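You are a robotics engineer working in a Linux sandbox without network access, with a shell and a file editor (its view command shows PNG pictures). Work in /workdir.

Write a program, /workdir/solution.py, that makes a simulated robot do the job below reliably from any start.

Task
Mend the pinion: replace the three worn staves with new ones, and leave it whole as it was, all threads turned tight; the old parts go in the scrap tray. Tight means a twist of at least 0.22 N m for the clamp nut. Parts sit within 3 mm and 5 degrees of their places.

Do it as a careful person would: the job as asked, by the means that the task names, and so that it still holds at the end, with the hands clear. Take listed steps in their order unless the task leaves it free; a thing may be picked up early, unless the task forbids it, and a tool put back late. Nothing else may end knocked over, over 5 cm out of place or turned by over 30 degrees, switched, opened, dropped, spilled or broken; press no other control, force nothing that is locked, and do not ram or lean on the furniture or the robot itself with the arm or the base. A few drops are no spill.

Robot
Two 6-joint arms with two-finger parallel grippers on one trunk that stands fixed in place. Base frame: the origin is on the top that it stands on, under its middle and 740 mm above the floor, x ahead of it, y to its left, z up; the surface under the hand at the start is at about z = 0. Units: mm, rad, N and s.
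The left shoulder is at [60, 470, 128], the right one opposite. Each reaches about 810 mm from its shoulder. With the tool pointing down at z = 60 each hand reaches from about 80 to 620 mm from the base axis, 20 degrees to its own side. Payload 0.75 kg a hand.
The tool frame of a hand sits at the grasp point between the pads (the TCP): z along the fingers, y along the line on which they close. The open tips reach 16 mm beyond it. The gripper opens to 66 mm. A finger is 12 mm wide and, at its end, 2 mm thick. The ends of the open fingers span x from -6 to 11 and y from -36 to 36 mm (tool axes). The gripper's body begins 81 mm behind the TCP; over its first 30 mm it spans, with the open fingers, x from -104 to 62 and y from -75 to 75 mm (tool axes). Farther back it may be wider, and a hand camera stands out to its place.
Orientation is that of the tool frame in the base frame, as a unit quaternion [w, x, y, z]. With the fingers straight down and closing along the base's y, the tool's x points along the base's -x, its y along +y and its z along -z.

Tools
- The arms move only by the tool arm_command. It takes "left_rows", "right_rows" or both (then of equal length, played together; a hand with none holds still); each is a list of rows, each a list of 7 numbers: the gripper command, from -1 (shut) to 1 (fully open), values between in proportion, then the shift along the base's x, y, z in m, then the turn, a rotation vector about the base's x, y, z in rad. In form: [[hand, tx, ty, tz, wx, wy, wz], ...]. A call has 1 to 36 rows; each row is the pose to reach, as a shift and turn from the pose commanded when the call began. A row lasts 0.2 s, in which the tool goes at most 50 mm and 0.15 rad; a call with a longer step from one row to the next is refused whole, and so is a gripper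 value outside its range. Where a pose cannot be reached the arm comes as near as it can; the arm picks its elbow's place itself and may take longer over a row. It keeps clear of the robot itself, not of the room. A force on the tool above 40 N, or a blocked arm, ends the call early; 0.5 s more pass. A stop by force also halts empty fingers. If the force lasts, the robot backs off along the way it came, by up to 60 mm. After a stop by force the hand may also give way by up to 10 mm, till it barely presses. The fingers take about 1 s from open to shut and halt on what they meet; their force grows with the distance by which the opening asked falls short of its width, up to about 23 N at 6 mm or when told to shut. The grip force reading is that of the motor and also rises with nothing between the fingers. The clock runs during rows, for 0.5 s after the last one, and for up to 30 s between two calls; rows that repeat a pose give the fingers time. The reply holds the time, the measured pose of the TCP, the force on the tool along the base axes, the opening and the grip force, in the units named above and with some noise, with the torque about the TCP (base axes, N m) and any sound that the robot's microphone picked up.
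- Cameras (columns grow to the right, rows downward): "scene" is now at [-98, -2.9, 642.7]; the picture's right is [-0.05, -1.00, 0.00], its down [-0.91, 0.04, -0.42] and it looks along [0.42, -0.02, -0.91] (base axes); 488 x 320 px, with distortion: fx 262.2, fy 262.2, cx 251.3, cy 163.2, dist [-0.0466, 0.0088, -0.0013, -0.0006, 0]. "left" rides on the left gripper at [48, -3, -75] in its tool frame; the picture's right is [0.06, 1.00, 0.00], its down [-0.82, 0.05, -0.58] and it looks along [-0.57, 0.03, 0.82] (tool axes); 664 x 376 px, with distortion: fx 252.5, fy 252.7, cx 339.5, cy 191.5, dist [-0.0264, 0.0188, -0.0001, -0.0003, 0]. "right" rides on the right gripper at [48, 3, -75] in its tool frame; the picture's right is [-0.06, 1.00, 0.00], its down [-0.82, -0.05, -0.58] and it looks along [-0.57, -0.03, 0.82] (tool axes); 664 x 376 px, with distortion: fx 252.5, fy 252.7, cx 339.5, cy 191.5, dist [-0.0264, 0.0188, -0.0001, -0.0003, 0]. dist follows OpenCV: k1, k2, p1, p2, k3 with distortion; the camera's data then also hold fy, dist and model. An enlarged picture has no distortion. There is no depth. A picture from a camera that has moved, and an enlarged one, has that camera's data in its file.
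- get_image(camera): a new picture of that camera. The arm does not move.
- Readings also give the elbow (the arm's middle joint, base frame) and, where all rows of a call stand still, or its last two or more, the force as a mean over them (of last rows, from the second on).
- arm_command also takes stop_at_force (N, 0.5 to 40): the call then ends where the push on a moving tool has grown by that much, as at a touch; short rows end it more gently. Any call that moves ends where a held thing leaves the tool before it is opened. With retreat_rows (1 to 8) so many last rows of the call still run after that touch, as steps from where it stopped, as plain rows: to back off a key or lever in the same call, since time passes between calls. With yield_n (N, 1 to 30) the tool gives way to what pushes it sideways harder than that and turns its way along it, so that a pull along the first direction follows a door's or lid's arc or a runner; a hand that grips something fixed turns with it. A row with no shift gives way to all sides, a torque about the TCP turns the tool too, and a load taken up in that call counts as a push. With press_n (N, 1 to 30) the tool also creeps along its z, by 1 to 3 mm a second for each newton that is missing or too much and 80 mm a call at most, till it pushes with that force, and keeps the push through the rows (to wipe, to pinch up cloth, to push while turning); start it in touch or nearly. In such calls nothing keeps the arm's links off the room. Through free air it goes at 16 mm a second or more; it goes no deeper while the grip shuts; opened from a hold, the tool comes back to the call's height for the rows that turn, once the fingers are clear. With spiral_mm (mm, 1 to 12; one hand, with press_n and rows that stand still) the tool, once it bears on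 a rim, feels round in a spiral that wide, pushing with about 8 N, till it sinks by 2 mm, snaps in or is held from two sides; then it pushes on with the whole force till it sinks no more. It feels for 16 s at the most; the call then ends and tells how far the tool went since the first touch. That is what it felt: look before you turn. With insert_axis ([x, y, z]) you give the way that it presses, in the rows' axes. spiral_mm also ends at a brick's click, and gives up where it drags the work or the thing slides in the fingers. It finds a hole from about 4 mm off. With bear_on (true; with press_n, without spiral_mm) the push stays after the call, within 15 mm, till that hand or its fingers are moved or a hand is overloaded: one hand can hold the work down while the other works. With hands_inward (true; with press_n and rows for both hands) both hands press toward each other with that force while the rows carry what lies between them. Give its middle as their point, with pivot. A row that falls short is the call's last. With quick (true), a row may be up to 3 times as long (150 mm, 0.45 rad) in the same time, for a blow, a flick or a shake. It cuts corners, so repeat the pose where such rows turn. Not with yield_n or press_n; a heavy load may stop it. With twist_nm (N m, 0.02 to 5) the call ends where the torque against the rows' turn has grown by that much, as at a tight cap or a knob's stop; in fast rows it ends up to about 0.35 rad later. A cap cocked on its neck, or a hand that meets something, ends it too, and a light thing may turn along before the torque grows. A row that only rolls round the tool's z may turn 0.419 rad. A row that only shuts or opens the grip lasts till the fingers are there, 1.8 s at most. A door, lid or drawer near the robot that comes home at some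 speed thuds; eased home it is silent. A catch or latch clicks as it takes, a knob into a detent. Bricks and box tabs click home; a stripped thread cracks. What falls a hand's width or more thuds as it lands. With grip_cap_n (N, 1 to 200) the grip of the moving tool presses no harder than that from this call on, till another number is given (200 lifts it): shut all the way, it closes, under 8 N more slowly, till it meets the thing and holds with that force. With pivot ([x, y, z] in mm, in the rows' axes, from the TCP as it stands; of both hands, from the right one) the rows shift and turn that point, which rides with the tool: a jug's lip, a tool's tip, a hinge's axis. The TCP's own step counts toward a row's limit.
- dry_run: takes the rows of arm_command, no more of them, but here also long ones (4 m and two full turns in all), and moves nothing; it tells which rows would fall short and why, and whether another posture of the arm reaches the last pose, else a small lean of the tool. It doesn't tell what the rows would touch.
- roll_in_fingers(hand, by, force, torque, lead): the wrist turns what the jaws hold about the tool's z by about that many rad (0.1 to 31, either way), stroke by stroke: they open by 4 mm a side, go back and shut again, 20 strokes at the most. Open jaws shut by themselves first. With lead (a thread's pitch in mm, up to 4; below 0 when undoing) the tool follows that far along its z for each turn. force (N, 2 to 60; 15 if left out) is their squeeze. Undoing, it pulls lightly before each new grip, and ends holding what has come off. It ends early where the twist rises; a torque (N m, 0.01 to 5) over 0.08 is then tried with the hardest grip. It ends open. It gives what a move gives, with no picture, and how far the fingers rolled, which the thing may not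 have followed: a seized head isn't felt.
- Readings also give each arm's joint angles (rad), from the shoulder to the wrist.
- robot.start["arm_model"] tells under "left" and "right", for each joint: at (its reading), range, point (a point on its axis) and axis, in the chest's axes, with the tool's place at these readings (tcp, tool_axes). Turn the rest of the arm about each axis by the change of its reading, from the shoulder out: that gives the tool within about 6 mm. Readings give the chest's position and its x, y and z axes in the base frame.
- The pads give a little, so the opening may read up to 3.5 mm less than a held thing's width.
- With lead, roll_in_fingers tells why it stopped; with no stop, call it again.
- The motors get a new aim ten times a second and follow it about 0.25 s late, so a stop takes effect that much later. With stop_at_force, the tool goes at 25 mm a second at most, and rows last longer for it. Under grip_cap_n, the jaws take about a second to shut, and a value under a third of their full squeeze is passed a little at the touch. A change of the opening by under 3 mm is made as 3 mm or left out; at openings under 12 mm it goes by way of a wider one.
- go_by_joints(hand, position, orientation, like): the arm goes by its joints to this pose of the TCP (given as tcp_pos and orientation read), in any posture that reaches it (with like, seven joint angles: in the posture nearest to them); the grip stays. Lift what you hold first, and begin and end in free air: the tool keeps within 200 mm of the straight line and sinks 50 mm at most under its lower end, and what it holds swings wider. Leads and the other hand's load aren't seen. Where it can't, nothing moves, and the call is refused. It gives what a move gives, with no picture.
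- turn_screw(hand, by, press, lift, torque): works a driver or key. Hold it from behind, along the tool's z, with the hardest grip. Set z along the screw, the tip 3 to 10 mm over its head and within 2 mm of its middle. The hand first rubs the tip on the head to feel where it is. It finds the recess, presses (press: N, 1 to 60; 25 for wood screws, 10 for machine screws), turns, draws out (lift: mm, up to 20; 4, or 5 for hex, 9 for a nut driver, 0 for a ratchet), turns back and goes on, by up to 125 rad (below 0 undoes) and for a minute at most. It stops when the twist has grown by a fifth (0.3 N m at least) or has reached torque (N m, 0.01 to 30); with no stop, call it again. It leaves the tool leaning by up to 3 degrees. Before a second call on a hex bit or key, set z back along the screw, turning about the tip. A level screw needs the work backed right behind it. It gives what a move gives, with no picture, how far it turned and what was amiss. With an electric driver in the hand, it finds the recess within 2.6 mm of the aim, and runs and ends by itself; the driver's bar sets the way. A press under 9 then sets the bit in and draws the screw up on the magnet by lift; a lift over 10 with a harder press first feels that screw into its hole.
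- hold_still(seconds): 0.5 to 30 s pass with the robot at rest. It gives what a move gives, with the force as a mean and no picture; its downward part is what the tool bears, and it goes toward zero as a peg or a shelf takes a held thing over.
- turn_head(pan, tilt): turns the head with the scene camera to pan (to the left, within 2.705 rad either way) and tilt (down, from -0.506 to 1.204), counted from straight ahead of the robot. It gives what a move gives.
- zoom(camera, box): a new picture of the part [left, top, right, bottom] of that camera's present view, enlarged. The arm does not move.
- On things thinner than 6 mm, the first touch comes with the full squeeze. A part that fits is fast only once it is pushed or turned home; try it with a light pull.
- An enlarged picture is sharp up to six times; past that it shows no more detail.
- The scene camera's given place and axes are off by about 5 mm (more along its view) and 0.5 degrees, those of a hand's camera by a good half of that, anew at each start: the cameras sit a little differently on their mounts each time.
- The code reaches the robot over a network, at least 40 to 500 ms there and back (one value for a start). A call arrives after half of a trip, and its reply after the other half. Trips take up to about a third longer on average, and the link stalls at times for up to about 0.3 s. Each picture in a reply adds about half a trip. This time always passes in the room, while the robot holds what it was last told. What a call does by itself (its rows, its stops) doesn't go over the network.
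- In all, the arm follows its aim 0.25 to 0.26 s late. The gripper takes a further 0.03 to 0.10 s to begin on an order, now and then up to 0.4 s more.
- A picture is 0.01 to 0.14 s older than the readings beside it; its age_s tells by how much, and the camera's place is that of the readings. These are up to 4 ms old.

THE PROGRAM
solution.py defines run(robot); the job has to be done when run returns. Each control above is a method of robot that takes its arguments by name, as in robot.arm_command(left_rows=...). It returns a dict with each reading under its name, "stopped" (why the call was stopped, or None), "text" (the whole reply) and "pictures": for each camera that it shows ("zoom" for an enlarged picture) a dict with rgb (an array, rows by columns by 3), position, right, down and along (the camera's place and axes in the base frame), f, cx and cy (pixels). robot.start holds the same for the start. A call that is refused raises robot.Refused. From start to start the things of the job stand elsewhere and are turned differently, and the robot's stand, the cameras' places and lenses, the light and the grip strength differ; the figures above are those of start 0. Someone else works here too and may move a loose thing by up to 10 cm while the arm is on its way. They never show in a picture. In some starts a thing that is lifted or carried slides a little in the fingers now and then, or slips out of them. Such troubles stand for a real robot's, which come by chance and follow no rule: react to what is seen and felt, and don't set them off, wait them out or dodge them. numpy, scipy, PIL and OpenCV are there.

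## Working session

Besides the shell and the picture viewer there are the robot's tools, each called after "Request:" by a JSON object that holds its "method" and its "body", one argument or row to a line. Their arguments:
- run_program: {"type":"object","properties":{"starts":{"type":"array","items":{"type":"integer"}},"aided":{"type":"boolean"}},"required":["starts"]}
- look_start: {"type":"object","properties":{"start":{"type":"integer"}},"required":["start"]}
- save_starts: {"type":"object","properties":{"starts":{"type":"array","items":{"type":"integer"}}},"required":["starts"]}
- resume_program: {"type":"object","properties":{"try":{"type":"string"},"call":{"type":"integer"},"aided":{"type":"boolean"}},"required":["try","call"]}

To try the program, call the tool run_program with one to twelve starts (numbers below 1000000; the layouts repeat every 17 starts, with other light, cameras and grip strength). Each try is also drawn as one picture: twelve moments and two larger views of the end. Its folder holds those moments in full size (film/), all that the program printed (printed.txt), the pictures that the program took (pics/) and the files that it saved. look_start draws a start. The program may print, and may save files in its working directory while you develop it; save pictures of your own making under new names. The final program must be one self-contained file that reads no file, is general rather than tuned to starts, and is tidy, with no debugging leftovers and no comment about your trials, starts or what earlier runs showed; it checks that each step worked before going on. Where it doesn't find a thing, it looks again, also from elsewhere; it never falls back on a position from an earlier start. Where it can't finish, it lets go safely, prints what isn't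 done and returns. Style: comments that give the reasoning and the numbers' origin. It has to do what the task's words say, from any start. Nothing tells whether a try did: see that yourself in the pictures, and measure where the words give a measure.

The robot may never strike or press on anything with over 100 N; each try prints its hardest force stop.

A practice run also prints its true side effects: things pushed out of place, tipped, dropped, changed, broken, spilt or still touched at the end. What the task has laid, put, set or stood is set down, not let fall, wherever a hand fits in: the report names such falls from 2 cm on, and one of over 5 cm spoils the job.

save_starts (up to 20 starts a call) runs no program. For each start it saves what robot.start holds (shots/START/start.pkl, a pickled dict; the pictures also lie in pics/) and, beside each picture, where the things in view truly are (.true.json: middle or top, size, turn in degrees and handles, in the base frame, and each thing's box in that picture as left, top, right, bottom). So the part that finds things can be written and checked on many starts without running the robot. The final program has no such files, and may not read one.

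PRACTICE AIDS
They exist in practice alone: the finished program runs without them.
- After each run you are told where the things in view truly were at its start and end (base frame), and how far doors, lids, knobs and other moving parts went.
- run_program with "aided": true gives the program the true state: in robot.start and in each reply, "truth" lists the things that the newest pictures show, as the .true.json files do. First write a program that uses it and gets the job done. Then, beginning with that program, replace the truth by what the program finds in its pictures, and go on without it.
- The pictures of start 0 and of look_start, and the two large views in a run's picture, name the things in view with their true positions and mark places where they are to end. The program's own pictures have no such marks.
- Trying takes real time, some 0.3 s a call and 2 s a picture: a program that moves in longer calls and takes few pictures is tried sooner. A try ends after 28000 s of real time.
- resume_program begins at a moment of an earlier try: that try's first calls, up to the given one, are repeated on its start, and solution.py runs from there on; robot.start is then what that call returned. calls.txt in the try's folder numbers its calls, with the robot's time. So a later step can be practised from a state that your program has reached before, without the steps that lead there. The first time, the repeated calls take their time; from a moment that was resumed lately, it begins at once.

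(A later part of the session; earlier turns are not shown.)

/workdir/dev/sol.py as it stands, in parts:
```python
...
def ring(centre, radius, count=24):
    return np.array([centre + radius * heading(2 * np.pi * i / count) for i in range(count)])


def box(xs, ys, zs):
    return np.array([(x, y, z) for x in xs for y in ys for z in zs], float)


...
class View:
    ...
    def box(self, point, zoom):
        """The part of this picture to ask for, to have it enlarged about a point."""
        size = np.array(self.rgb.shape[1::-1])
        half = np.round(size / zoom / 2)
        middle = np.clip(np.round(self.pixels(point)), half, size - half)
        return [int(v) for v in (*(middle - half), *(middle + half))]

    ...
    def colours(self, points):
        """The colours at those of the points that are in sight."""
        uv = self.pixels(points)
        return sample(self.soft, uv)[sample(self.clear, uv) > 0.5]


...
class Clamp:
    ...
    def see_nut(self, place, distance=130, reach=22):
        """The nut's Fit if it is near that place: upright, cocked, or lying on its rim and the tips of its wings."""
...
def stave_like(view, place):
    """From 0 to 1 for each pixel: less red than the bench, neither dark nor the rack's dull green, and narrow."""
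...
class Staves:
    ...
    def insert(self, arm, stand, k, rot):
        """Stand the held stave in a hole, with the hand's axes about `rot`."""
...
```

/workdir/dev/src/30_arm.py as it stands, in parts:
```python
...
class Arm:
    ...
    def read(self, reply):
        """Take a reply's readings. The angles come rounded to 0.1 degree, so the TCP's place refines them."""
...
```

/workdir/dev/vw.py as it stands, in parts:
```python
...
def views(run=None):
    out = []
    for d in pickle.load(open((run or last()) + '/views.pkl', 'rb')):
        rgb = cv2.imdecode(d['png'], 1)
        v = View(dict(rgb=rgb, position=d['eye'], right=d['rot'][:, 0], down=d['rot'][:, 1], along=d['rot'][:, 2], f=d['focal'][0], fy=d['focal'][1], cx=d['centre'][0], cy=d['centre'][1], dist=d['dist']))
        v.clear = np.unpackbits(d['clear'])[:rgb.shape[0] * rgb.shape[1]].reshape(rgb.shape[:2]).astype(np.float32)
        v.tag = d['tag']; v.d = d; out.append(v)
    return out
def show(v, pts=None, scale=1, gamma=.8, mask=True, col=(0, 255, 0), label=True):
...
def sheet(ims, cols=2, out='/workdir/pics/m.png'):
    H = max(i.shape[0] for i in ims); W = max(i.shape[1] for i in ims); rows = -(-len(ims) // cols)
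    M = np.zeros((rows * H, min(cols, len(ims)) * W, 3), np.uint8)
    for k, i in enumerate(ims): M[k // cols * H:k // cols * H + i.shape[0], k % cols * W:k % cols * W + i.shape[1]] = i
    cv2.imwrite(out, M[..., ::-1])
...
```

```bash
cd /workdir; grep -n '!!\|==\|LOOKM' runs/036_start0/say.txt; awk '/SLIP/{f=1} f' runs/036_start0/say.txt | cut -c1-220 | head -80
```

```text
1:[0 0s] == survey real 0
29:[22 47s] LOOKMOVED [0.28 0.88 0.06]
36:[26 61s] LOOKMOVED [ 1.28  0.8  -0.03]
40:[28 66s] LOOKMOVED [ 0.56  0.64 -0.16]
43:[28 66s] == nut_off real 44
128:[115 319s] !! SLIP nut_off at [403. 131.  50.]
129:[116 322s] !! Mishap the left arm was stopped: it lost its hold play<play
149:[130 360s] !! Mishap the fingers shut to 0 mm, not to 53 seize<seize
159:[139 385s] LOOKMOVED [ 1.22 -0.7   0.06]
185:[166 453s] == disc_off real 277
206:[191 512s] == find_worn real 318
210:[193 517s] == scrap real 322
236:[214 576s] == scrap real 364
244:[222 595s] !! SLIP scrap at [146.  47. 138.]
245:[223 598s] !! Mishap the right arm was stopped: it lost its hold play<play
254:[232 622s] LOOKMOVED [ 0.33  0.72 -0.31]
256:[235 633s] LOOKMOVED [1.26 0.14 0.13]
258:[237 641s] LOOKMOVED [ 0.94  0.78 -0.04]
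296:[239 647s] LOOKMOVED [ 1.14  0.4  -0.15]
348:[243 664s] LOOKMOVED [ 0.75  0.61 -0.17]
350:[245 671s] LOOKMOVED [1.28 0.53 0.04]
377:[250 686s] LOOKMOVED [ 0.78  0.61 -0.05]
379:[252 691s] LOOKMOVED [ 1.17  0.71 -0.14]
541:[284 784s] LOOKMOVED [ 0.53  0.68 -0.46]
543:[286 789s] LOOKMOVED [ 1.02  0.72 -0.16]
545:[288 794s] LOOKMOVED [ 0.54  0.71 -0.24]
547:[290 800s] LOOKMOVED [1.3  0.22 0.03]
550:[295 818s] LOOKMOVED [ 1.4  -0.69  0.14]
555:[302 839s] LOOKMOVED [-0.69  0.83  0.05]
556:[302 839s] !! Trouble a worn stave has slipped from the fingers and was not found scrap<attempt
559:[305 845s] == let_go real 549
[115 319s] !! SLIP nut_off at [403. 131.  50.]
[116 322s] !! Mishap the left arm was stopped: it lost its hold play<play
[118 326s]   l.fingers 26.00 (1) come_clear pos [404.2 130.8  50.7] lag [ 1.7  0.2 -0.5] w 26.00 tz 0.05 
[119 328s]   l.glide (1) come_clear pos [402.3 132.2  81.8] lag [-0.3  1.7  0.6] w 26.00 tz -0.07 
[120 333s]   l.travel (1) look_down pos [194.2  42.2 228.2] lag [-2.4 -0.1  0.3] w 26.00 tz -0.09 
[121 333s] FIT see_nut<find_nut [187.46  47.38 178.18] moved [-5.09  2.5   4.73] [ -2.65  -2.91 129.24] share 0.45 n 150
[121 333s] FIT see_nut<find_nut [187.47  48.08 177.53] moved [-5.08  3.2   4.08] [-2.75 -4.69  0.17] share 0.56 n 168
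[121 333s] FIT see_nut<find_nut [187.33  44.92 171.44] moved [-5.22  0.04 -2.01] [ 0.03  0.82 19.98] share 0.39 n 103
[122 340s]   l.travel (1) use pos [288.8 400.7 320.7] lag [-1.2  0.7  0.7] w 26.00 tz 0.01 
[123 340s] LEAFLET [ 460.22 -204.92    1.02] 0.97
[123 340s] SPOTS 234 [array([112., 252.,   0.])]
[124 340s] LEAFLET [ 460.18 -204.93    0.99] 0.97
[124 340s] SPOTS 235 [array([448., 252.,   0.])]
[125 346s]   l.travel (1) look_down pos [190.2  45.5 232.6] lag [-1.3  0.1  0.6] w 26.00 tz 0.02 
[126 346s] FIT see_nut<find_nut [187.44  48.34 178.51] moved [-0.03  0.27  0.98] [-1.81 -0.79 10.32] share 0.53 n 160
[126 346s] FIT see_nut<find_nut [187.38  48.65 178.23] moved [-0.09  0.58  0.7 ] [-3.98 -1.5  11.21] share 0.55 n 162
[126 346s] FIT see_nut<find_nut [172.63  48.19 177.23] moved [-14.84   0.12  -0.3 ] [ -0.06   1.09 -20.07] share 0.38 n 115
[127 352s]   l.travel (1) come_down pos [187.   48.5 217.6] lag [-0.5  0.5  0.3] w 66.00 tz 0.03 
[128 354s]   l.place (1) come_down pos [187.7  48.  216.1] lag [0. 0. 0.] w 66.00 tz -0.02 
[129 357s]   l.lower (1) come_down pos [186.7  47.9 186.7] lag [-0.8 -0.  -0.6] w 66.00 tz 0.01 
[130 360s]   l.fingers 0 (1) seize pos [186.7  48.1 186.9] lag [-0.8  0.2 -0.3] w 0.00 tz 0.03 
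[130 360s] !! Mishap the fingers shut to 0 mm, not to 53 seize<seize
[132 364s]   l.fingers 26.00 (1) come_clear pos [186.7  48.1 187. ] lag [-0.8  0.2 -0.2] w 26.00 tz -0.01 
[133 366s]   l.glide (1) come_clear pos [187.   47.5 217.2] lag [-0.6 -0.5 -0. ] w 26.00 tz 0.04 
[134 370s]   l.travel (1) look_down pos [190.7  46.2 232.3] lag [-0.7  0.2 -0.4] w 26.00 tz 0.05 
[135 370s] FIT see_nut<find_nut [187.24  47.73 179.48] moved [-0.14 -0.92  1.25] [ -0.01  -2.93 131.5 ] share 0.41 n 139
[135 370s] FIT see_nut<find_nut [187.35  48.41 177.61] moved [-0.03 -0.24 -0.62] [-3.83 -1.2  71.31] share 0.49 n 148
[135 370s] FIT see_nut<find_nut [183.17  45.59 175.33] moved [-4.22 -3.06 -2.9 ] [1.12 0.07 2.04] share 0.30 n 89
[136 377s]   l.travel (1) use pos [289.3 401.1 320.6] lag [-0.7  1.1  0.6] w 26.00 tz -0.02 
[137 377s] LEAFLET [ 460.25 -204.96    0.94] 0.96
[138 385s]   l.travel (1) look_down pos [283.5  61.8 130.4] lag [-1.7 -0.3 -1.1] w 26.00 tz 0.01 
[139 385s] LOOKMOVED [ 1.22 -0.7   0.06]
[139 385s] FIT see_nut<find_nut [263.55  69.13  13.77] moved [-19.45  -8.87   1.77] [-0.32 -0.41 80.88] share 0.25 n 81
[139 385s] FIT see_nut<find_nut [262.42  58.03  15.15] moved [-20.58 -19.97   3.15] [ -3.67   0.09 110.4 ] share 0.23 n 80
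[139 385s] FIT see_nut<find_nut [261.55  58.77  10.37] moved [-21.45 -19.23  -1.63] [ -1.67  -2.14 100.65] share 0.24 n 77
[140 394s]   l.travel (1) look_down pos [389.6 116.9  65.2] lag [-0.   1.2 -1.3] w 26.00 tz 0.00 
[141 394s] FIT see_nut<find_nut [402.01 132.92  12.43] moved [17.01 15.92  0.43] [-0.11 -0.69 77.15] share 0.69 n 162
[142 400s]   l.travel (1) use pos [289.3 400.5 319.7] lag [-0.7  0.5 -0.3] w 26.00 tz 0.03 
[143 400s] LEAFLET [ 460.2  -204.89    0.99] 0.98
[143 400s] SPOTS 234 [array([112., 252.,   0.])]
[144 400s] LEAFLET [ 460.26 -204.97    0.89] 0.95
[144 400s] SPOTS 234 [array([448., 252.,   0.])]
[145 407s]   l.travel (1) look_down pos [405.5 131.3  67.7] lag [-1.2 -0.5  0.8] w 26.00 tz 0.02 
[146 407s] FIT see_nut<find_nut [400.95 133.81  12.36] moved [-1.07  0.89 -0.07] [ 0.06 -0.92 77.33] share 0.75 n 243
[146 407s] GRIP pick_up<take_nut left [401.53 133.56  21.37] side 167.33 lean 0.49 room 28.77
[147 411s]   l.travel (1) come_down pos [402.1 131.9  51.4] lag [ 0.7 -1.3  0. ] w 66.00 tz -0.01 
[149 416s]   l.place (2) come_down pos [401.7 133.6  47.9] lag [ 0.1  0.1 -0.6] w 66.00 tz 0.01 
[150 418s]   l.lower (1) come_down pos [401.9 133.6  22.1] lag [0.3 0.1 0.7] w 66.00 tz 0.00 
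[151 421s]   l.fingers 0 (1) seize pos [402.4 132.8  22.1] lag [ 0.8 -0.8  0.7] w 53.20 tz 0.04 
[152 424s]   l.lift 20 (1) pick_up pos [402.3 133.4  40.6] lag [ 0.7 -0.2 -0.7] w 53.20 tz -0.04 
[152 424s] GRIP set_down<nut_off left [449.68 252.07  21.72] side -179.99 lean 0.17 room 77.01
[153 430s]   l.travel (1) set_down pos [451.5 254.   52. ] lag [1.8 2.  0.3] w 53.20 tz 0.03 
[154 432s]   l.place (1) set_down pos [450.  252.4  51.3] lag [0. 0. 0.] w 53.20 tz -0.03 
[155 434s]   l.lower (1) set_down pos [450.3 250.4  37.6] lag [ 0.6 -1.6  0.9] w 53.20 tz 0.01 
[164 449s]   l.touch 35 (9) set_down pos [450.2 250.9  23. ] lag [ 0.5 -1.2  1.3] w 53.20 tz 0.01 True
[165 451s]   l.fingers 66.00 (1) set_down pos [449.4 251.4  23. ] lag [-0.9 -0.   0. ] w 66.00 tz -0.02 
[166 453s]   l.lift 40 (1) set_down pos [449.9 251.1  63.3] lag [-0.4 -0.4  0.4] w 66.00 tz 0.02 
[166 453s] == disc_off real 277
[166 453s] CHECKPOINT disc_off
[167 458s]   l.travel (1) use pos [288.7 400.7 321.2] lag [-1.3  0.7  1.2] w 66.00 tz 0.01 
[168 458s] LEAFLET [ 459.97 -204.74    1.18] 0.98
[168 458s] SPOTS 160 [array([112., 252.,   0.])]
[169 464s]   l.travel (1) look_down pos [178.4  52.6 243.6] lag [-1.8  0.2  0.1] w 66.00 tz 0.04 
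[170 464s] FIT see_disc<find_disc [192.18  44.45 113.32] moved [-0.17 -0.11 -0.68] [-0.14  0.18 90.15] share 0.90 n 293
[170 464s] GRIP pick_up<take_disc left [195.24  42.84 149.32] side 150.15 lean 0.08 room 65.78
[171 468s]   l.travel (1) come_down pos [192.3  43.5 178.3] lag [-3.   0.6 -1.1] w 66.00 tz 0.02 
[173 472s]   l.place (2) come_down pos [195.4  42.3 177.1] lag [ 0.  -0.2 -0.1] w 66.00 tz 0.00 
[174 475s]   l.lower (1) come_down pos [195.5  42.5 149.2] lag [ 0.3 -0.3 -0.1] w 66.00 tz 0.02 
[175 477s]   l.fingers 0 (1) seize pos [195.6  43.3 149.2] lag [ 0.4  0.4 -0.1] w 41.00 tz -0.01 
[176 480s]   l.lift 20 (1) pick_up pos [195.5  43.  165.9] lag [ 0.3  0.2 -3.5] w 41.00 tz 0.03 
[177 483s]   l.lift 49.13 (1) take_disc pos [195.2  43.8 216. ] lag [-0.   0.9 -2.4] w 41.00 tz 0.02 
[177 483s] GRIP set_down<disc_off left [114.84 249.78  35.9 ] side 143.49 lean -0.02 room 39.79
[178 489s]   l.travel (1) set_down pos [114.4 250.7  66. ] lag [-0.4  0.9  0.1] w 41.00 tz 0.07 
[179 491s]   l.place (1) set_down pos [115.2 250.   65.4] lag [0. 0. 0.] w 41.00 tz -0.06 
[180 493s]   l.lower (1) set_down pos [115.1 250.   50.7] lag [ 0.3  0.2 -0.2] w 41.00 tz -0.02 
[189 508s]   l.touch 35 (9) set_down pos [114.6 248.7  34.6] lag [-0.2 -1.1  1.1] w 40.80 tz 0.05 True
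[190 510s]   l.fingers 66.00 (1) set_down pos [114.4 248.4  34.8] lag [-0.7 -0.2  0.6] w 66.00 tz 0.05 
[191 512s]   l.lift 40 (1) set_down pos [114.8 248.5  75.2] lag [-0.4 -0.1  1. ] w 66.00 tz -0.02 
[191 512s] == find_worn real 318
[191 512s] CHECKPOINT find_worn
```

View /workdir/runs/036_start0/film.png

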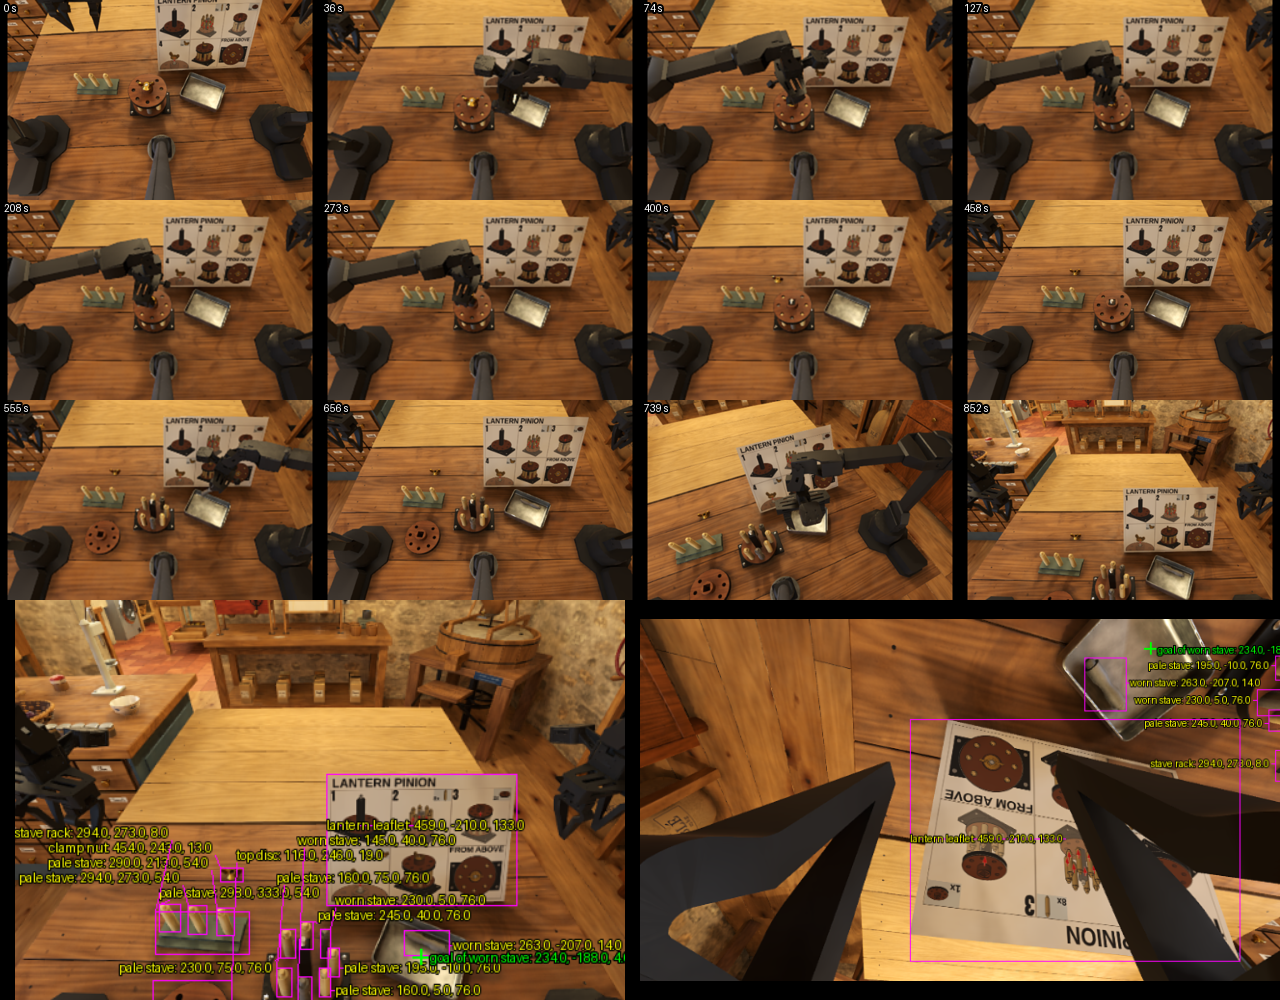

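```bash
cd /workdir; sed -n 236,300p runs/036_start0/say.txt | cut -c1-200; cat dev/vw.py; cat dev/t14.py
```

```text
[214 576s] == scrap real 364
[214 576s] CHECKPOINT scrap
[214 576s] GRIP best_grip<grip_in_cage right [145.45  44.32 115.16] side -179.70 lean 2.86 room 2.56
[215 582s]   r.travel (1) take pos [143.6  45.2 150. ] lag [-1.8  0.9 -0.2] w 26.40 tz -0.01 
[216 582s] FIT take<draw [141.49  45.37  28.13] moved [-0.87  1.06  0.13] [ 0.1   0.26 -0.  ] share 0.75 n 80
[218 587s]   r.place (2) take pos [144.3  45.6 147.8] lag [-0.3  0.1  0.2] w 26.40 tz -0.03 
[219 590s]   r.lower (1) take pos [144.2  46.4 114.2] lag [-0.7  1.1 -1.1] w 26.40 tz 0.01 
[220 592s]   r.fingers 0 (1) seize pos [145.   46.6 114.2] lag [ 0.1  1.4 -1.1] w 18.60 tz 0.04 
[222 595s] !! SLIP scrap at [146.  47. 138.]
[223 598s] !! Mishap the right arm was stopped: it lost its hold play<play
[225 602s]   r.fingers 26.00 (1) come_clear pos [144.6  46.9 144.2] lag [-0.7 -0.3 -2.8] w 26.00 tz -0.06 
[226 604s]   r.glide (1) come_clear pos [145.   46.9 177.7] lag [-0.3 -0.3  0.7] w 26.00 tz -0.05 
[227 612s]   r.travel (1) use pos [ 288.4 -400.4  321.1] lag [-1.6 -0.4  1.1] w 26.00 tz 0.00 
[228 612s] LEAFLET [ 460.19 -204.88    1.02] 0.98
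[228 612s] OBLONG rack [286. 279.   0.] 85.00
[229 616s]   l.travel (1) look_down pos [269.1 281.2 235.4] lag [-0.2  0.8  0.9] w 66.00 tz 0.00 
[230 616s] FIT see_rack<find_fallen [287.35 277.45   0.82] moved [ 1.35 -1.55  0.82] [-0.09  0.32  1.22] share 0.82 n 353
[231 622s]   l.travel (1) look_round pos [108.4 133.6 235. ] lag [-0.9  0.9 -0.3] w 66.00 tz 0.00 
[232 622s] LOOKMOVED [ 0.33  0.72 -0.31]
[234 633s]   l.travel (2) look_round pos [168.7  10.  249.6] lag [-1.2 -0.4 -2.3] w 66.00 tz 0.03 
[235 633s] LOOKMOVED [1.26 0.14 0.13]
[236 641s]   l.travel (1) look_round pos [195.1 122.9 236.4] lag [0.5 0.8 1. ] w 66.00 tz 0.04 
[237 641s] LOOKMOVED [ 0.94  0.78 -0.04]
[237 641s] FIT loose_stave<see_fallen [37.81  9.12 12.25] moved [-2.43 -1.96 -3.44] [ 0.6  -0.21 -0.12] share 0.31 n 101
[237 641s] FIT loose_stave<see_fallen [37.81  9.12 12.25] moved [-2.43 -1.96 -3.44] [ 0.6  -0.21 -0.12] share 0.31 n 101
[237 641s] FIT loose_stave<see_fallen [37.81  9.12 12.25] moved [-2.43 -1.96 -3.44] [ 0.6  -0.21 -0.12] share 0.31 n 101
[237 641s] FIT loose_stave<see_fallen [40.41 12.01 21.72] moved [-1.87 -1.31 -0.28] [ 0.48 -0.63  0.07] share 0.38 n 127
[237 641s] FIT loose_stave<see_fallen [40.41 12.01 21.72] moved [-1.87 -1.31 -0.28] [ 0.48 -0.63  0.07] share 0.38 n 127
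[237 641s] FIT loose_stave<see_fallen [40.41 12.01 21.72] moved [-1.87 -1.31 -0.28] [ 0.48 -0.63  0.07] share 0.38 n 127
[237 641s] FIT loose_stave<see_fallen [42.4  14.15 28.15] moved [-1.92 -1.4  -0.16] [ 1.15 -1.45  0.14] share 0.40 n 132
[237 641s] FIT loose_stave<see_fallen [42.4  14.15 28.15] moved [-1.92 -1.4  -0.16] [ 1.15 -1.45  0.14] share 0.40 n 132
[237 641s] FIT loose_stave<see_fallen [42.4  14.15 28.15] moved [-1.92 -1.4  -0.16] [ 1.15 -1.45  0.14] share 0.40 n 132
[237 641s] FIT loose_stave<see_fallen [38.52  8.96 22.85] moved [-2.53 -0.49  2.56] [ 0.36  1.92 -1.38] share 0.31 n 92
[237 641s] FIT loose_stave<see_fallen [38.52  8.96 22.85] moved [-2.53 -0.49  2.56] [ 0.36  1.92 -1.38] share 0.31 n 92
[237 641s] FIT loose_stave<see_fallen [38.52  8.96 22.85] moved [-2.53 -0.49  2.56] [ 0.36  1.92 -1.38] share 0.31 n 92
[237 641s] FIT loose_stave<see_fallen [40.58 12.56 27.33] moved [-1.7  -0.76  1.33] [-0.73  1.67 -0.97] share 0.33 n 97
[237 641s] FIT loose_stave<see_fallen [40.58 12.56 27.33] moved [-1.7  -0.76  1.33] [-0.73  1.67 -0.97] share 0.33 n 97
[237 641s] FIT loose_stave<see_fallen [40.58 12.56 27.33] moved [-1.7  -0.76  1.33] [-0.73  1.67 -0.97] share 0.33 n 97
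[237 641s] FIT loose_stave<see_fallen [41.33 15.68 31.06] moved [-2.18 -1.5  -0.65] [-2.34 -1.04  1.21] share 0.35 n 94
[237 641s] FIT loose_stave<see_fallen [41.33 15.68 31.06] moved [-2.18 -1.5  -0.65] [-2.34 -1.04  1.21] share 0.35 n 94
[237 641s] FIT loose_stave<see_fallen [41.33 15.68 31.06] moved [-2.18 -1.5  -0.65] [-2.34 -1.04  1.21] share 0.35 n 94
[237 641s] FIT loose_stave<see_fallen [39.22 14.57 17.68] moved [-0.39 -2.02 -1.89] [-1.14 -3.4   0.85] share 0.28 n 91
[237 641s] FIT loose_stave<see_fallen [39.22 14.57 17.68] moved [-0.39 -2.02 -1.89] [-1.14 -3.4   0.85] share 0.28 n 91
[237 641s] FIT loose_stave<see_fallen [39.22 14.57 17.68] moved [-0.39 -2.02 -1.89] [-1.14 -3.4   0.85] share 0.28 n 91
[237 641s] FIT loose_stave<see_fallen [41.25 14.08 23.91] moved [-1.02 -3.24 -2.09] [-1.26 -0.31  0.56] share 0.29 n 95
[237 641s] FIT loose_stave<see_fallen [41.25 14.08 23.91] moved [-1.02 -3.24 -2.09] [-1.26 -0.31  0.56] share 0.29 n 95
[237 641s] FIT loose_stave<see_fallen [41.25 14.08 23.91] moved [-1.02 -3.24 -2.09] [-1.26 -0.31  0.56] share 0.29 n 95
[237 641s] FIT loose_stave<see_fallen [47.03 14.51 33.18] moved [ 2.08 -3.53  0.75] [-2.65 -1.62  1.28] share 0.31 n 101
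[237 641s] FIT loose_stave<see_fallen [47.03 14.51 33.18] moved [ 2.08 -3.53  0.75] [-2.65 -1.62  1.28] share 0.31 n 101
[237 641s] FIT loose_stave<see_fallen [47.03 14.51 33.18] moved [ 2.08 -3.53  0.75] [-2.65 -1.62  1.28] share 0.31 n 101
[237 641s] FIT loose_stave<see_fallen [36.15 15.39 14.79] moved [-4.09 -3.68 -8.89] [ 1.07 -1.83  0.31] share 0.34 n 113
[237 641s] FIT loose_stave<see_fallen [36.15 15.39 14.79] moved [-4.09 -3.68 -8.89] [ 1.07 -1.83  0.31] share 0.34 n 113
[237 641s] FIT loose_stave<see_fallen [36.15 15.39 14.79] moved [-4.09 -3.68 -8.89] [ 1.07 -1.83  0.31] share 0.34 n 113
[237 641s] FIT loose_stave<see_fallen [41.69 16.74 28.73] moved [-0.59 -4.57 -1.27] [-3.1  -1.4   1.49] share 0.35 n 112
[237 641s] FIT loose_stave<see_fallen [41.69 16.74 28.73] moved [-0.59 -4.57 -1.27] [-3.1  -1.4   1.49] share 0.35 n 112
[237 641s] FIT loose_stave<see_fallen [41.69 16.74 28.73] moved [-0.59 -4.57 -1.27] [-3.1  -1.4   1.49] share 0.35 n 112
[237 641s] FIT loose_stave<see_fallen [44.28 20.19 35.55] moved [-0.04 -3.36 -0.77] [-3.15 -4.06  2.45] share 0.38 n 119
[237 641s] FIT loose_stave<see_fallen [44.28 20.19 35.55] moved [-0.04 -3.36 -0.77] [-3.15 -4.06  2.45] share 0.38 n 119
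[237 641s] FIT loose_stave<see_fallen [44.28 20.19 35.55] moved [-0.04 -3.36 -0.77] [-3.15 -4.06  2.45] share 0.38 n 119
[238 647s]   l.travel (1) look_round pos [230.9  42.  236.1] lag [-0.7  1.2  0.8] w 66.00 tz 0.00 
[239 647s] LOOKMOVED [ 1.14  0.4  -0.15]
[239 647s] FIT loose_stave<see_fallen [37.98  8.95 15.54] moved [-2.51 -1.26 -4.45] [ 3.45 -1.48 -0.25] share 0.27 n 109
[239 647s] FIT loose_stave<see_fallen [37.98  8.95 15.54] moved [-2.51 -1.26 -4.45] [ 3.45 -1.48 -0.25] share 0.27 n 109
[239 647s] FIT loose_stave<see_fallen [37.98  8.95 15.54] moved [-2.51 -1.26 -4.45] [ 3.45 -1.48 -0.25] share 0.27 n 109
[239 647s] FIT loose_stave<see_fallen [37.98  8.95 15.54] moved [-2.51 -1.26 -4.45] [ 3.45 -1.48 -0.25] share 0.27 n 109
import sys, glob, pickle
sys.path.insert(0, '/workdir/dev')
from sol import *
np.set_printoptions(linewidth=200, suppress=True, precision=2)
def last(k=-1): return sorted(glob.glob('/workdir/runs/*'))[k]
def views(run=None):
    out = []
    for d in pickle.load(open((run or last()) + '/views.pkl', 'rb')):
        rgb = cv2.imdecode(d['png'], 1)
        v = View(dict(rgb=rgb, position=d['eye'], right=d['rot'][:, 0], down=d['rot'][:, 1], along=d['rot'][:, 2], f=d['focal'][0], fy=d['focal'][1], cx=d['centre'][0], cy=d['centre'][1], dist=d['dist']))
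        v.clear = np.unpackbits(d['clear'])[:rgb.shape[0] * rgb.shape[1]].reshape(rgb.shape[:2]).astype(np.float32)
        v.tag = d['tag']; v.d = d; out.append(v)
    return out
def show(v, pts=None, scale=1, gamma=.8, mask=True, col=(0, 255, 0), label=True):
    im = (255 * (v.rgb / 255) ** gamma).astype(np.uint8)
    if mask:
        e = cv2.morphologyEx((v.clear > .5).astype(np.uint8), cv2.MORPH_GRADIENT, np.ones((2, 2))) > 0; im[e] = (0, 160, 255)
    im = cv2.resize(im, None, fx=scale, fy=scale, interpolation=cv2.INTER_CUBIC if scale > 1 else cv2.INTER_AREA)
    if pts is not None:
        if pts.ndim == 3: pts = pts[:, 0]
        for u in v.pixels(pts):
            if np.all(np.abs(u) < 5000): cv2.circle(im, tuple(int(((x + .5) * scale - .5) * 16) for x in u), 12, col, -1, cv2.LINE_AA, 4)
    if label and hasattr(v, 'tag'): cv2.putText(im, f"{v.tag} {v.d['call']}", (4, 14), 0, .5, (255, 255, 255), 1, cv2.LINE_AA)
    return im
def sheet(ims, cols=2, out='/workdir/pics/m.png'):
    H = max(i.shape[0] for i in ims); W = max(i.shape[1] for i in ims); rows = -(-len(ims) // cols)
    M = np.zeros((rows * H, min(cols, len(ims)) * W, 3), np.uint8)
    for k, i in enumerate(ims): M[k // cols * H:k // cols * H + i.shape[0], k % cols * W:k % cols * W + i.shape[1]] = i
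    cv2.imwrite(out, M[..., ::-1])
def load_state(path):
    import sol
    class U(pickle.Unpickler):
        def persistent_load(s, i): return None if i == 'robot' else getattr(sol, i[4:])
    return U(open(path, 'rb')).load()
if __name__ == '__main__':
    # vw.py run cols scale tagprefix...
    run = last() if sys.argv[1] == '-' else sys.argv[1]
    V = [v for v in views(run) if len(sys.argv) < 5 or any(v.tag.startswith(t) or str(v.d['call']) == t for t in sys.argv[4:])]
    sheet([show(v, v.d.get('pts'), float(sys.argv[3])) for v in V], int(sys.argv[2])); print([(v.tag, v.d['call']) for v in V])
from t10 import *
import time
if __name__ == '__main__':
  ims = []
  for run, g, lost in pickle.load(open('/tmp/fallen.pkl', 'rb')):
    V = [mk(d) for d in g]; d = g[0]
    cage, rack = open_pinion(*d['cage'][:2]), stave_rack(); cage.filled = d['cage'][2]; rack.pos, rack.rot, rack.filled = d['rack']
    for v in V:
        for s in (cage, rack):
            if s.pos is not None: hide_posts(v, s.posts + s.staves(), s.pos, s.rot)
        v.hide(d['tray'][0] + box((-88, 88), (-68, 68), (0, 36)) @ turn(d['tray'][1] * Z).T)
    t = time.time()
    f = loose_stave(V, d['place'])
    print(run, d['call'], f'{time.time() - t:.1f}s', *([f.share, f.count, f.pos, f.rot[:, 2], '' if not lost else (f.pos - lost[0])] if f else [None, lost]))
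```

```bash
cd /workdir; python3 dev/vw.py runs/036_start0 3 0.7 121 126 135 141 146
```

```text
[('see_nut', 121), ('see_nut', 126), ('see_nut', 135), ('see_nut', 141), ('see_nut', 146)]
```

View /workdir/pics/m.png

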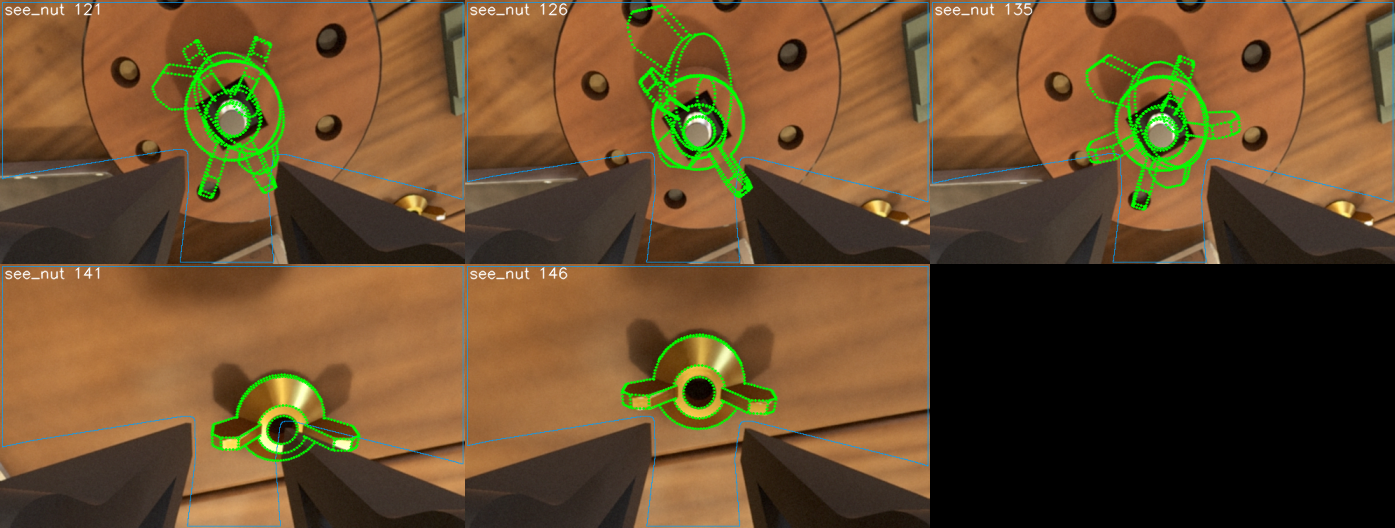

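```bash
cd /workdir; python3 - <<'E'
import sys; sys.path.insert(0,'dev')
from vw import *
V=views('runs/036_start0')
print([(v.tag,v.d['call']) for v in V if 222<v.d['call']<245])
S=[v for v in V if v.tag=='loose_stave' and v.d['call']==239][:4]
ims=[]
for v in S:
    ims.append(show(v,None,1))
    l=stave_like(v,np.array([145,45,100.]))
    ims.append(np.repeat((l*255).clip(0,255).astype(np.uint8)[...,None],3,2))
sheet(ims,2)
E
```

```text
[('overview', 228), ('see_rack', 230), ('loose_stave', 237), ('loose_stave', 237), ('loose_stave', 237), ('loose_stave', 237), ('loose_stave', 237), ('loose_stave', 237), ('loose_stave', 237), ('loose_stave', 237), ('loose_stave', 237), ('loose_stave', 237), ('loose_stave', 237), ('loose_stave', 237), ('loose_stave', 237), ('loose_stave', 237), ('loose_stave', 237), ('loose_stave', 237), ('loose_stave', 237), ('loose_stave', 237), ('loose_stave', 237), ('loose_stave', 237), ('loose_stave', 237), ('loose_stave', 237), ('loose_stave', 237), ('loose_stave', 237), ('loose_stave', 237), ('loose_stave', 237), ('loose_stave', 237), ('loose_stave', 237), ('loose_stave', 237), ('loose_stave', 237), ('loose_stave', 237), ('loose_stave', 237), ('loose_stave', 237), ('loose_stave', 237), ('loose_stave', 237), ('loose_stave', 237), ('loose_stave', 239), ('loose_stave', 239), ('loose_stave', 239), ('loose_stave', 239), ('loose_stave', 239), ('loose_stave', 239), ('loose_stave', 239), ('loose_stave', 239), ('loose_stave', 239), ('loose_stave', 239), ('loose_stave', 239), ('loose_stave', 239), ('loose_stave', 239), ('loose_stave', 239), ('loose_stave', 239), ('loose_stave', 239), ('loose_stave', 239), ('loose_stave', 239), ('loose_stave', 239), ('loose_stave', 239), ('loose_stave', 239), ('loose_stave', 239), ('loose_stave', 239), ('loose_stave', 239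), ('loose_stave', 239), ('loose_stave', 239), ('loose_stave', 239), ('loose_stave', 239), ('loose_stave', 239), ('loose_stave', 239), ('loose_stave', 239), ('loose_stave', 239), ('loose_stave', 239), ('loose_stave', 239), ('loose_stave', 239), ('loose_stave', 239), ('loose_stave', 239), ('loose_stave', 239), ('loose_stave', 239), ('loose_stave', 239), ('loose_stave', 239), ('loose_stave', 239), ('loose_stave', 239), ('loose_stave', 239), ('loose_stave', 239), ('loose_stave', 239), ('loose_stave', 239), ('loose_stave', 239), ('overview', 241)]
```

View /workdir/pics/m.png

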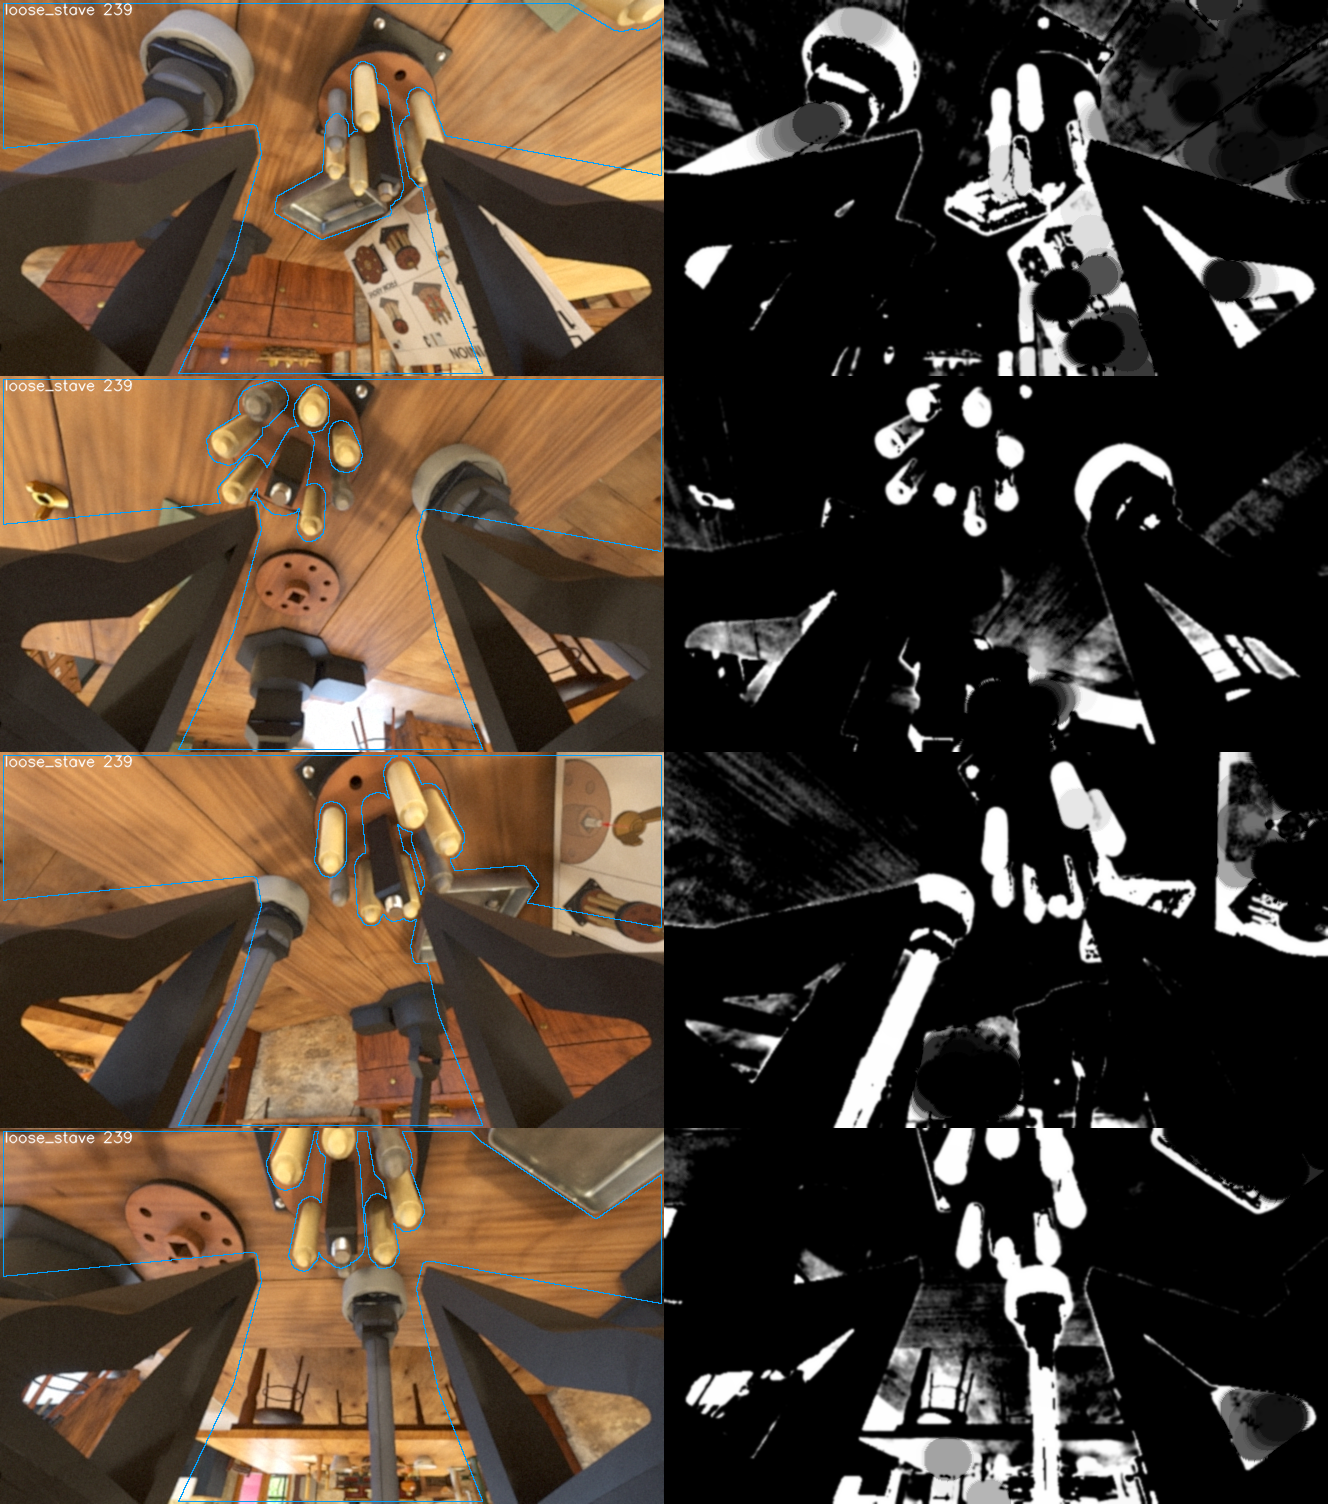

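```bash
cd /workdir; cat > dev/t22.py <<'E'
import sys; sys.path.insert(0,'/workdir/dev')
from vw import *
import re
P = np.vstack([ring(7 * Z, 14.3, 24), box((-22,-19,19,22),[0],[24.8])])
rows=[]
for run in sorted(glob.glob('/workdir/runs/03[2-6]*'))+sorted(glob.glob('/workdir/runs/031*')):
    try: D=pickle.load(open(run+'/views.pkl','rb'))
    except Exception: continue
    say=open(run+'/say.txt').read()
    for v in views(run):
        if v.tag!='see_nut': continue
        sh=[float(x) for x in re.findall(r'\[%d \d+s\] FIT see_nut.*share (\S+)'%v.d['call'],say)]
        pos,rot=v.d['fit']; pos=pos-12*rot[:,2]
        c=v.colours(pos+P@rot.T)
        if not len(c): continue
        y=lambda c: np.median(np.log(c[...,1]/c[...,2]))
        rows.append((y(c)-y(v.soft[v.clear>.5]), y(c), sh[0], max(sh), run[-12:], v.d['call']))
rows.sort()
print(len(rows))
for r in rows[:28]+rows[-3:]: print('%.2f %.2f  %.2f %.2f'%r[:4],*r[4:])
E
python3 dev/t22.py
```

```text
137
-0.04 0.56  0.41 0.49 s/036_start0 135
-0.04 0.57  0.53 0.55 s/036_start0 126
-0.02 0.58  0.45 0.56 s/036_start0 121
-0.02 0.59  0.25 0.25 s/036_start0 139
0.40 1.03  0.73 0.73 /032_start29 113
0.40 0.95  0.76 0.76 /032_start37 78
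0.41 0.95  0.76 0.76 /032_start37 418
0.41 0.98  0.76 0.76 /031_start24 84
0.41 1.04  0.72 0.72 /032_start29 100
0.41 0.85  0.72 0.72 /032_start43 122
0.41 0.98  0.72 0.72 /032_start30 111
0.42 0.96  0.70 0.70 /032_start37 510
0.42 0.96  0.69 0.69 /032_start35 343
0.42 0.96  0.75 0.75 /032_start33 101
0.42 1.00  0.77 0.77 /032_start36 85
0.43 1.03  0.73 0.73 /032_start31 110
0.43 0.99  0.72 0.72 /032_start30 536
0.43 0.97  0.77 0.77 /032_start32 30
0.43 1.03  0.70 0.70 /032_start31 99
0.43 0.98  0.73 0.73 /031_start20 84
0.44 0.98  0.73 0.73 /032_start32 429
0.44 1.00  0.76 0.76 /032_start30 393
0.44 0.98  0.72 0.72 /032_start32 101
0.44 1.02  0.76 0.76 /031_start23 79
0.44 0.98  0.73 0.73 /032_start33 90
0.45 1.05  0.76 0.76 s/036_start0 83
0.45 0.99  0.68 0.68 /032_start37 90
0.45 0.99  0.68 0.68 /032_start32 366
0.57 1.17  0.75 0.75 s/036_start0 146
0.59 1.26  0.77 0.77 /032_start29 341
0.60 1.11  0.77 0.77 /032_start34 342
```

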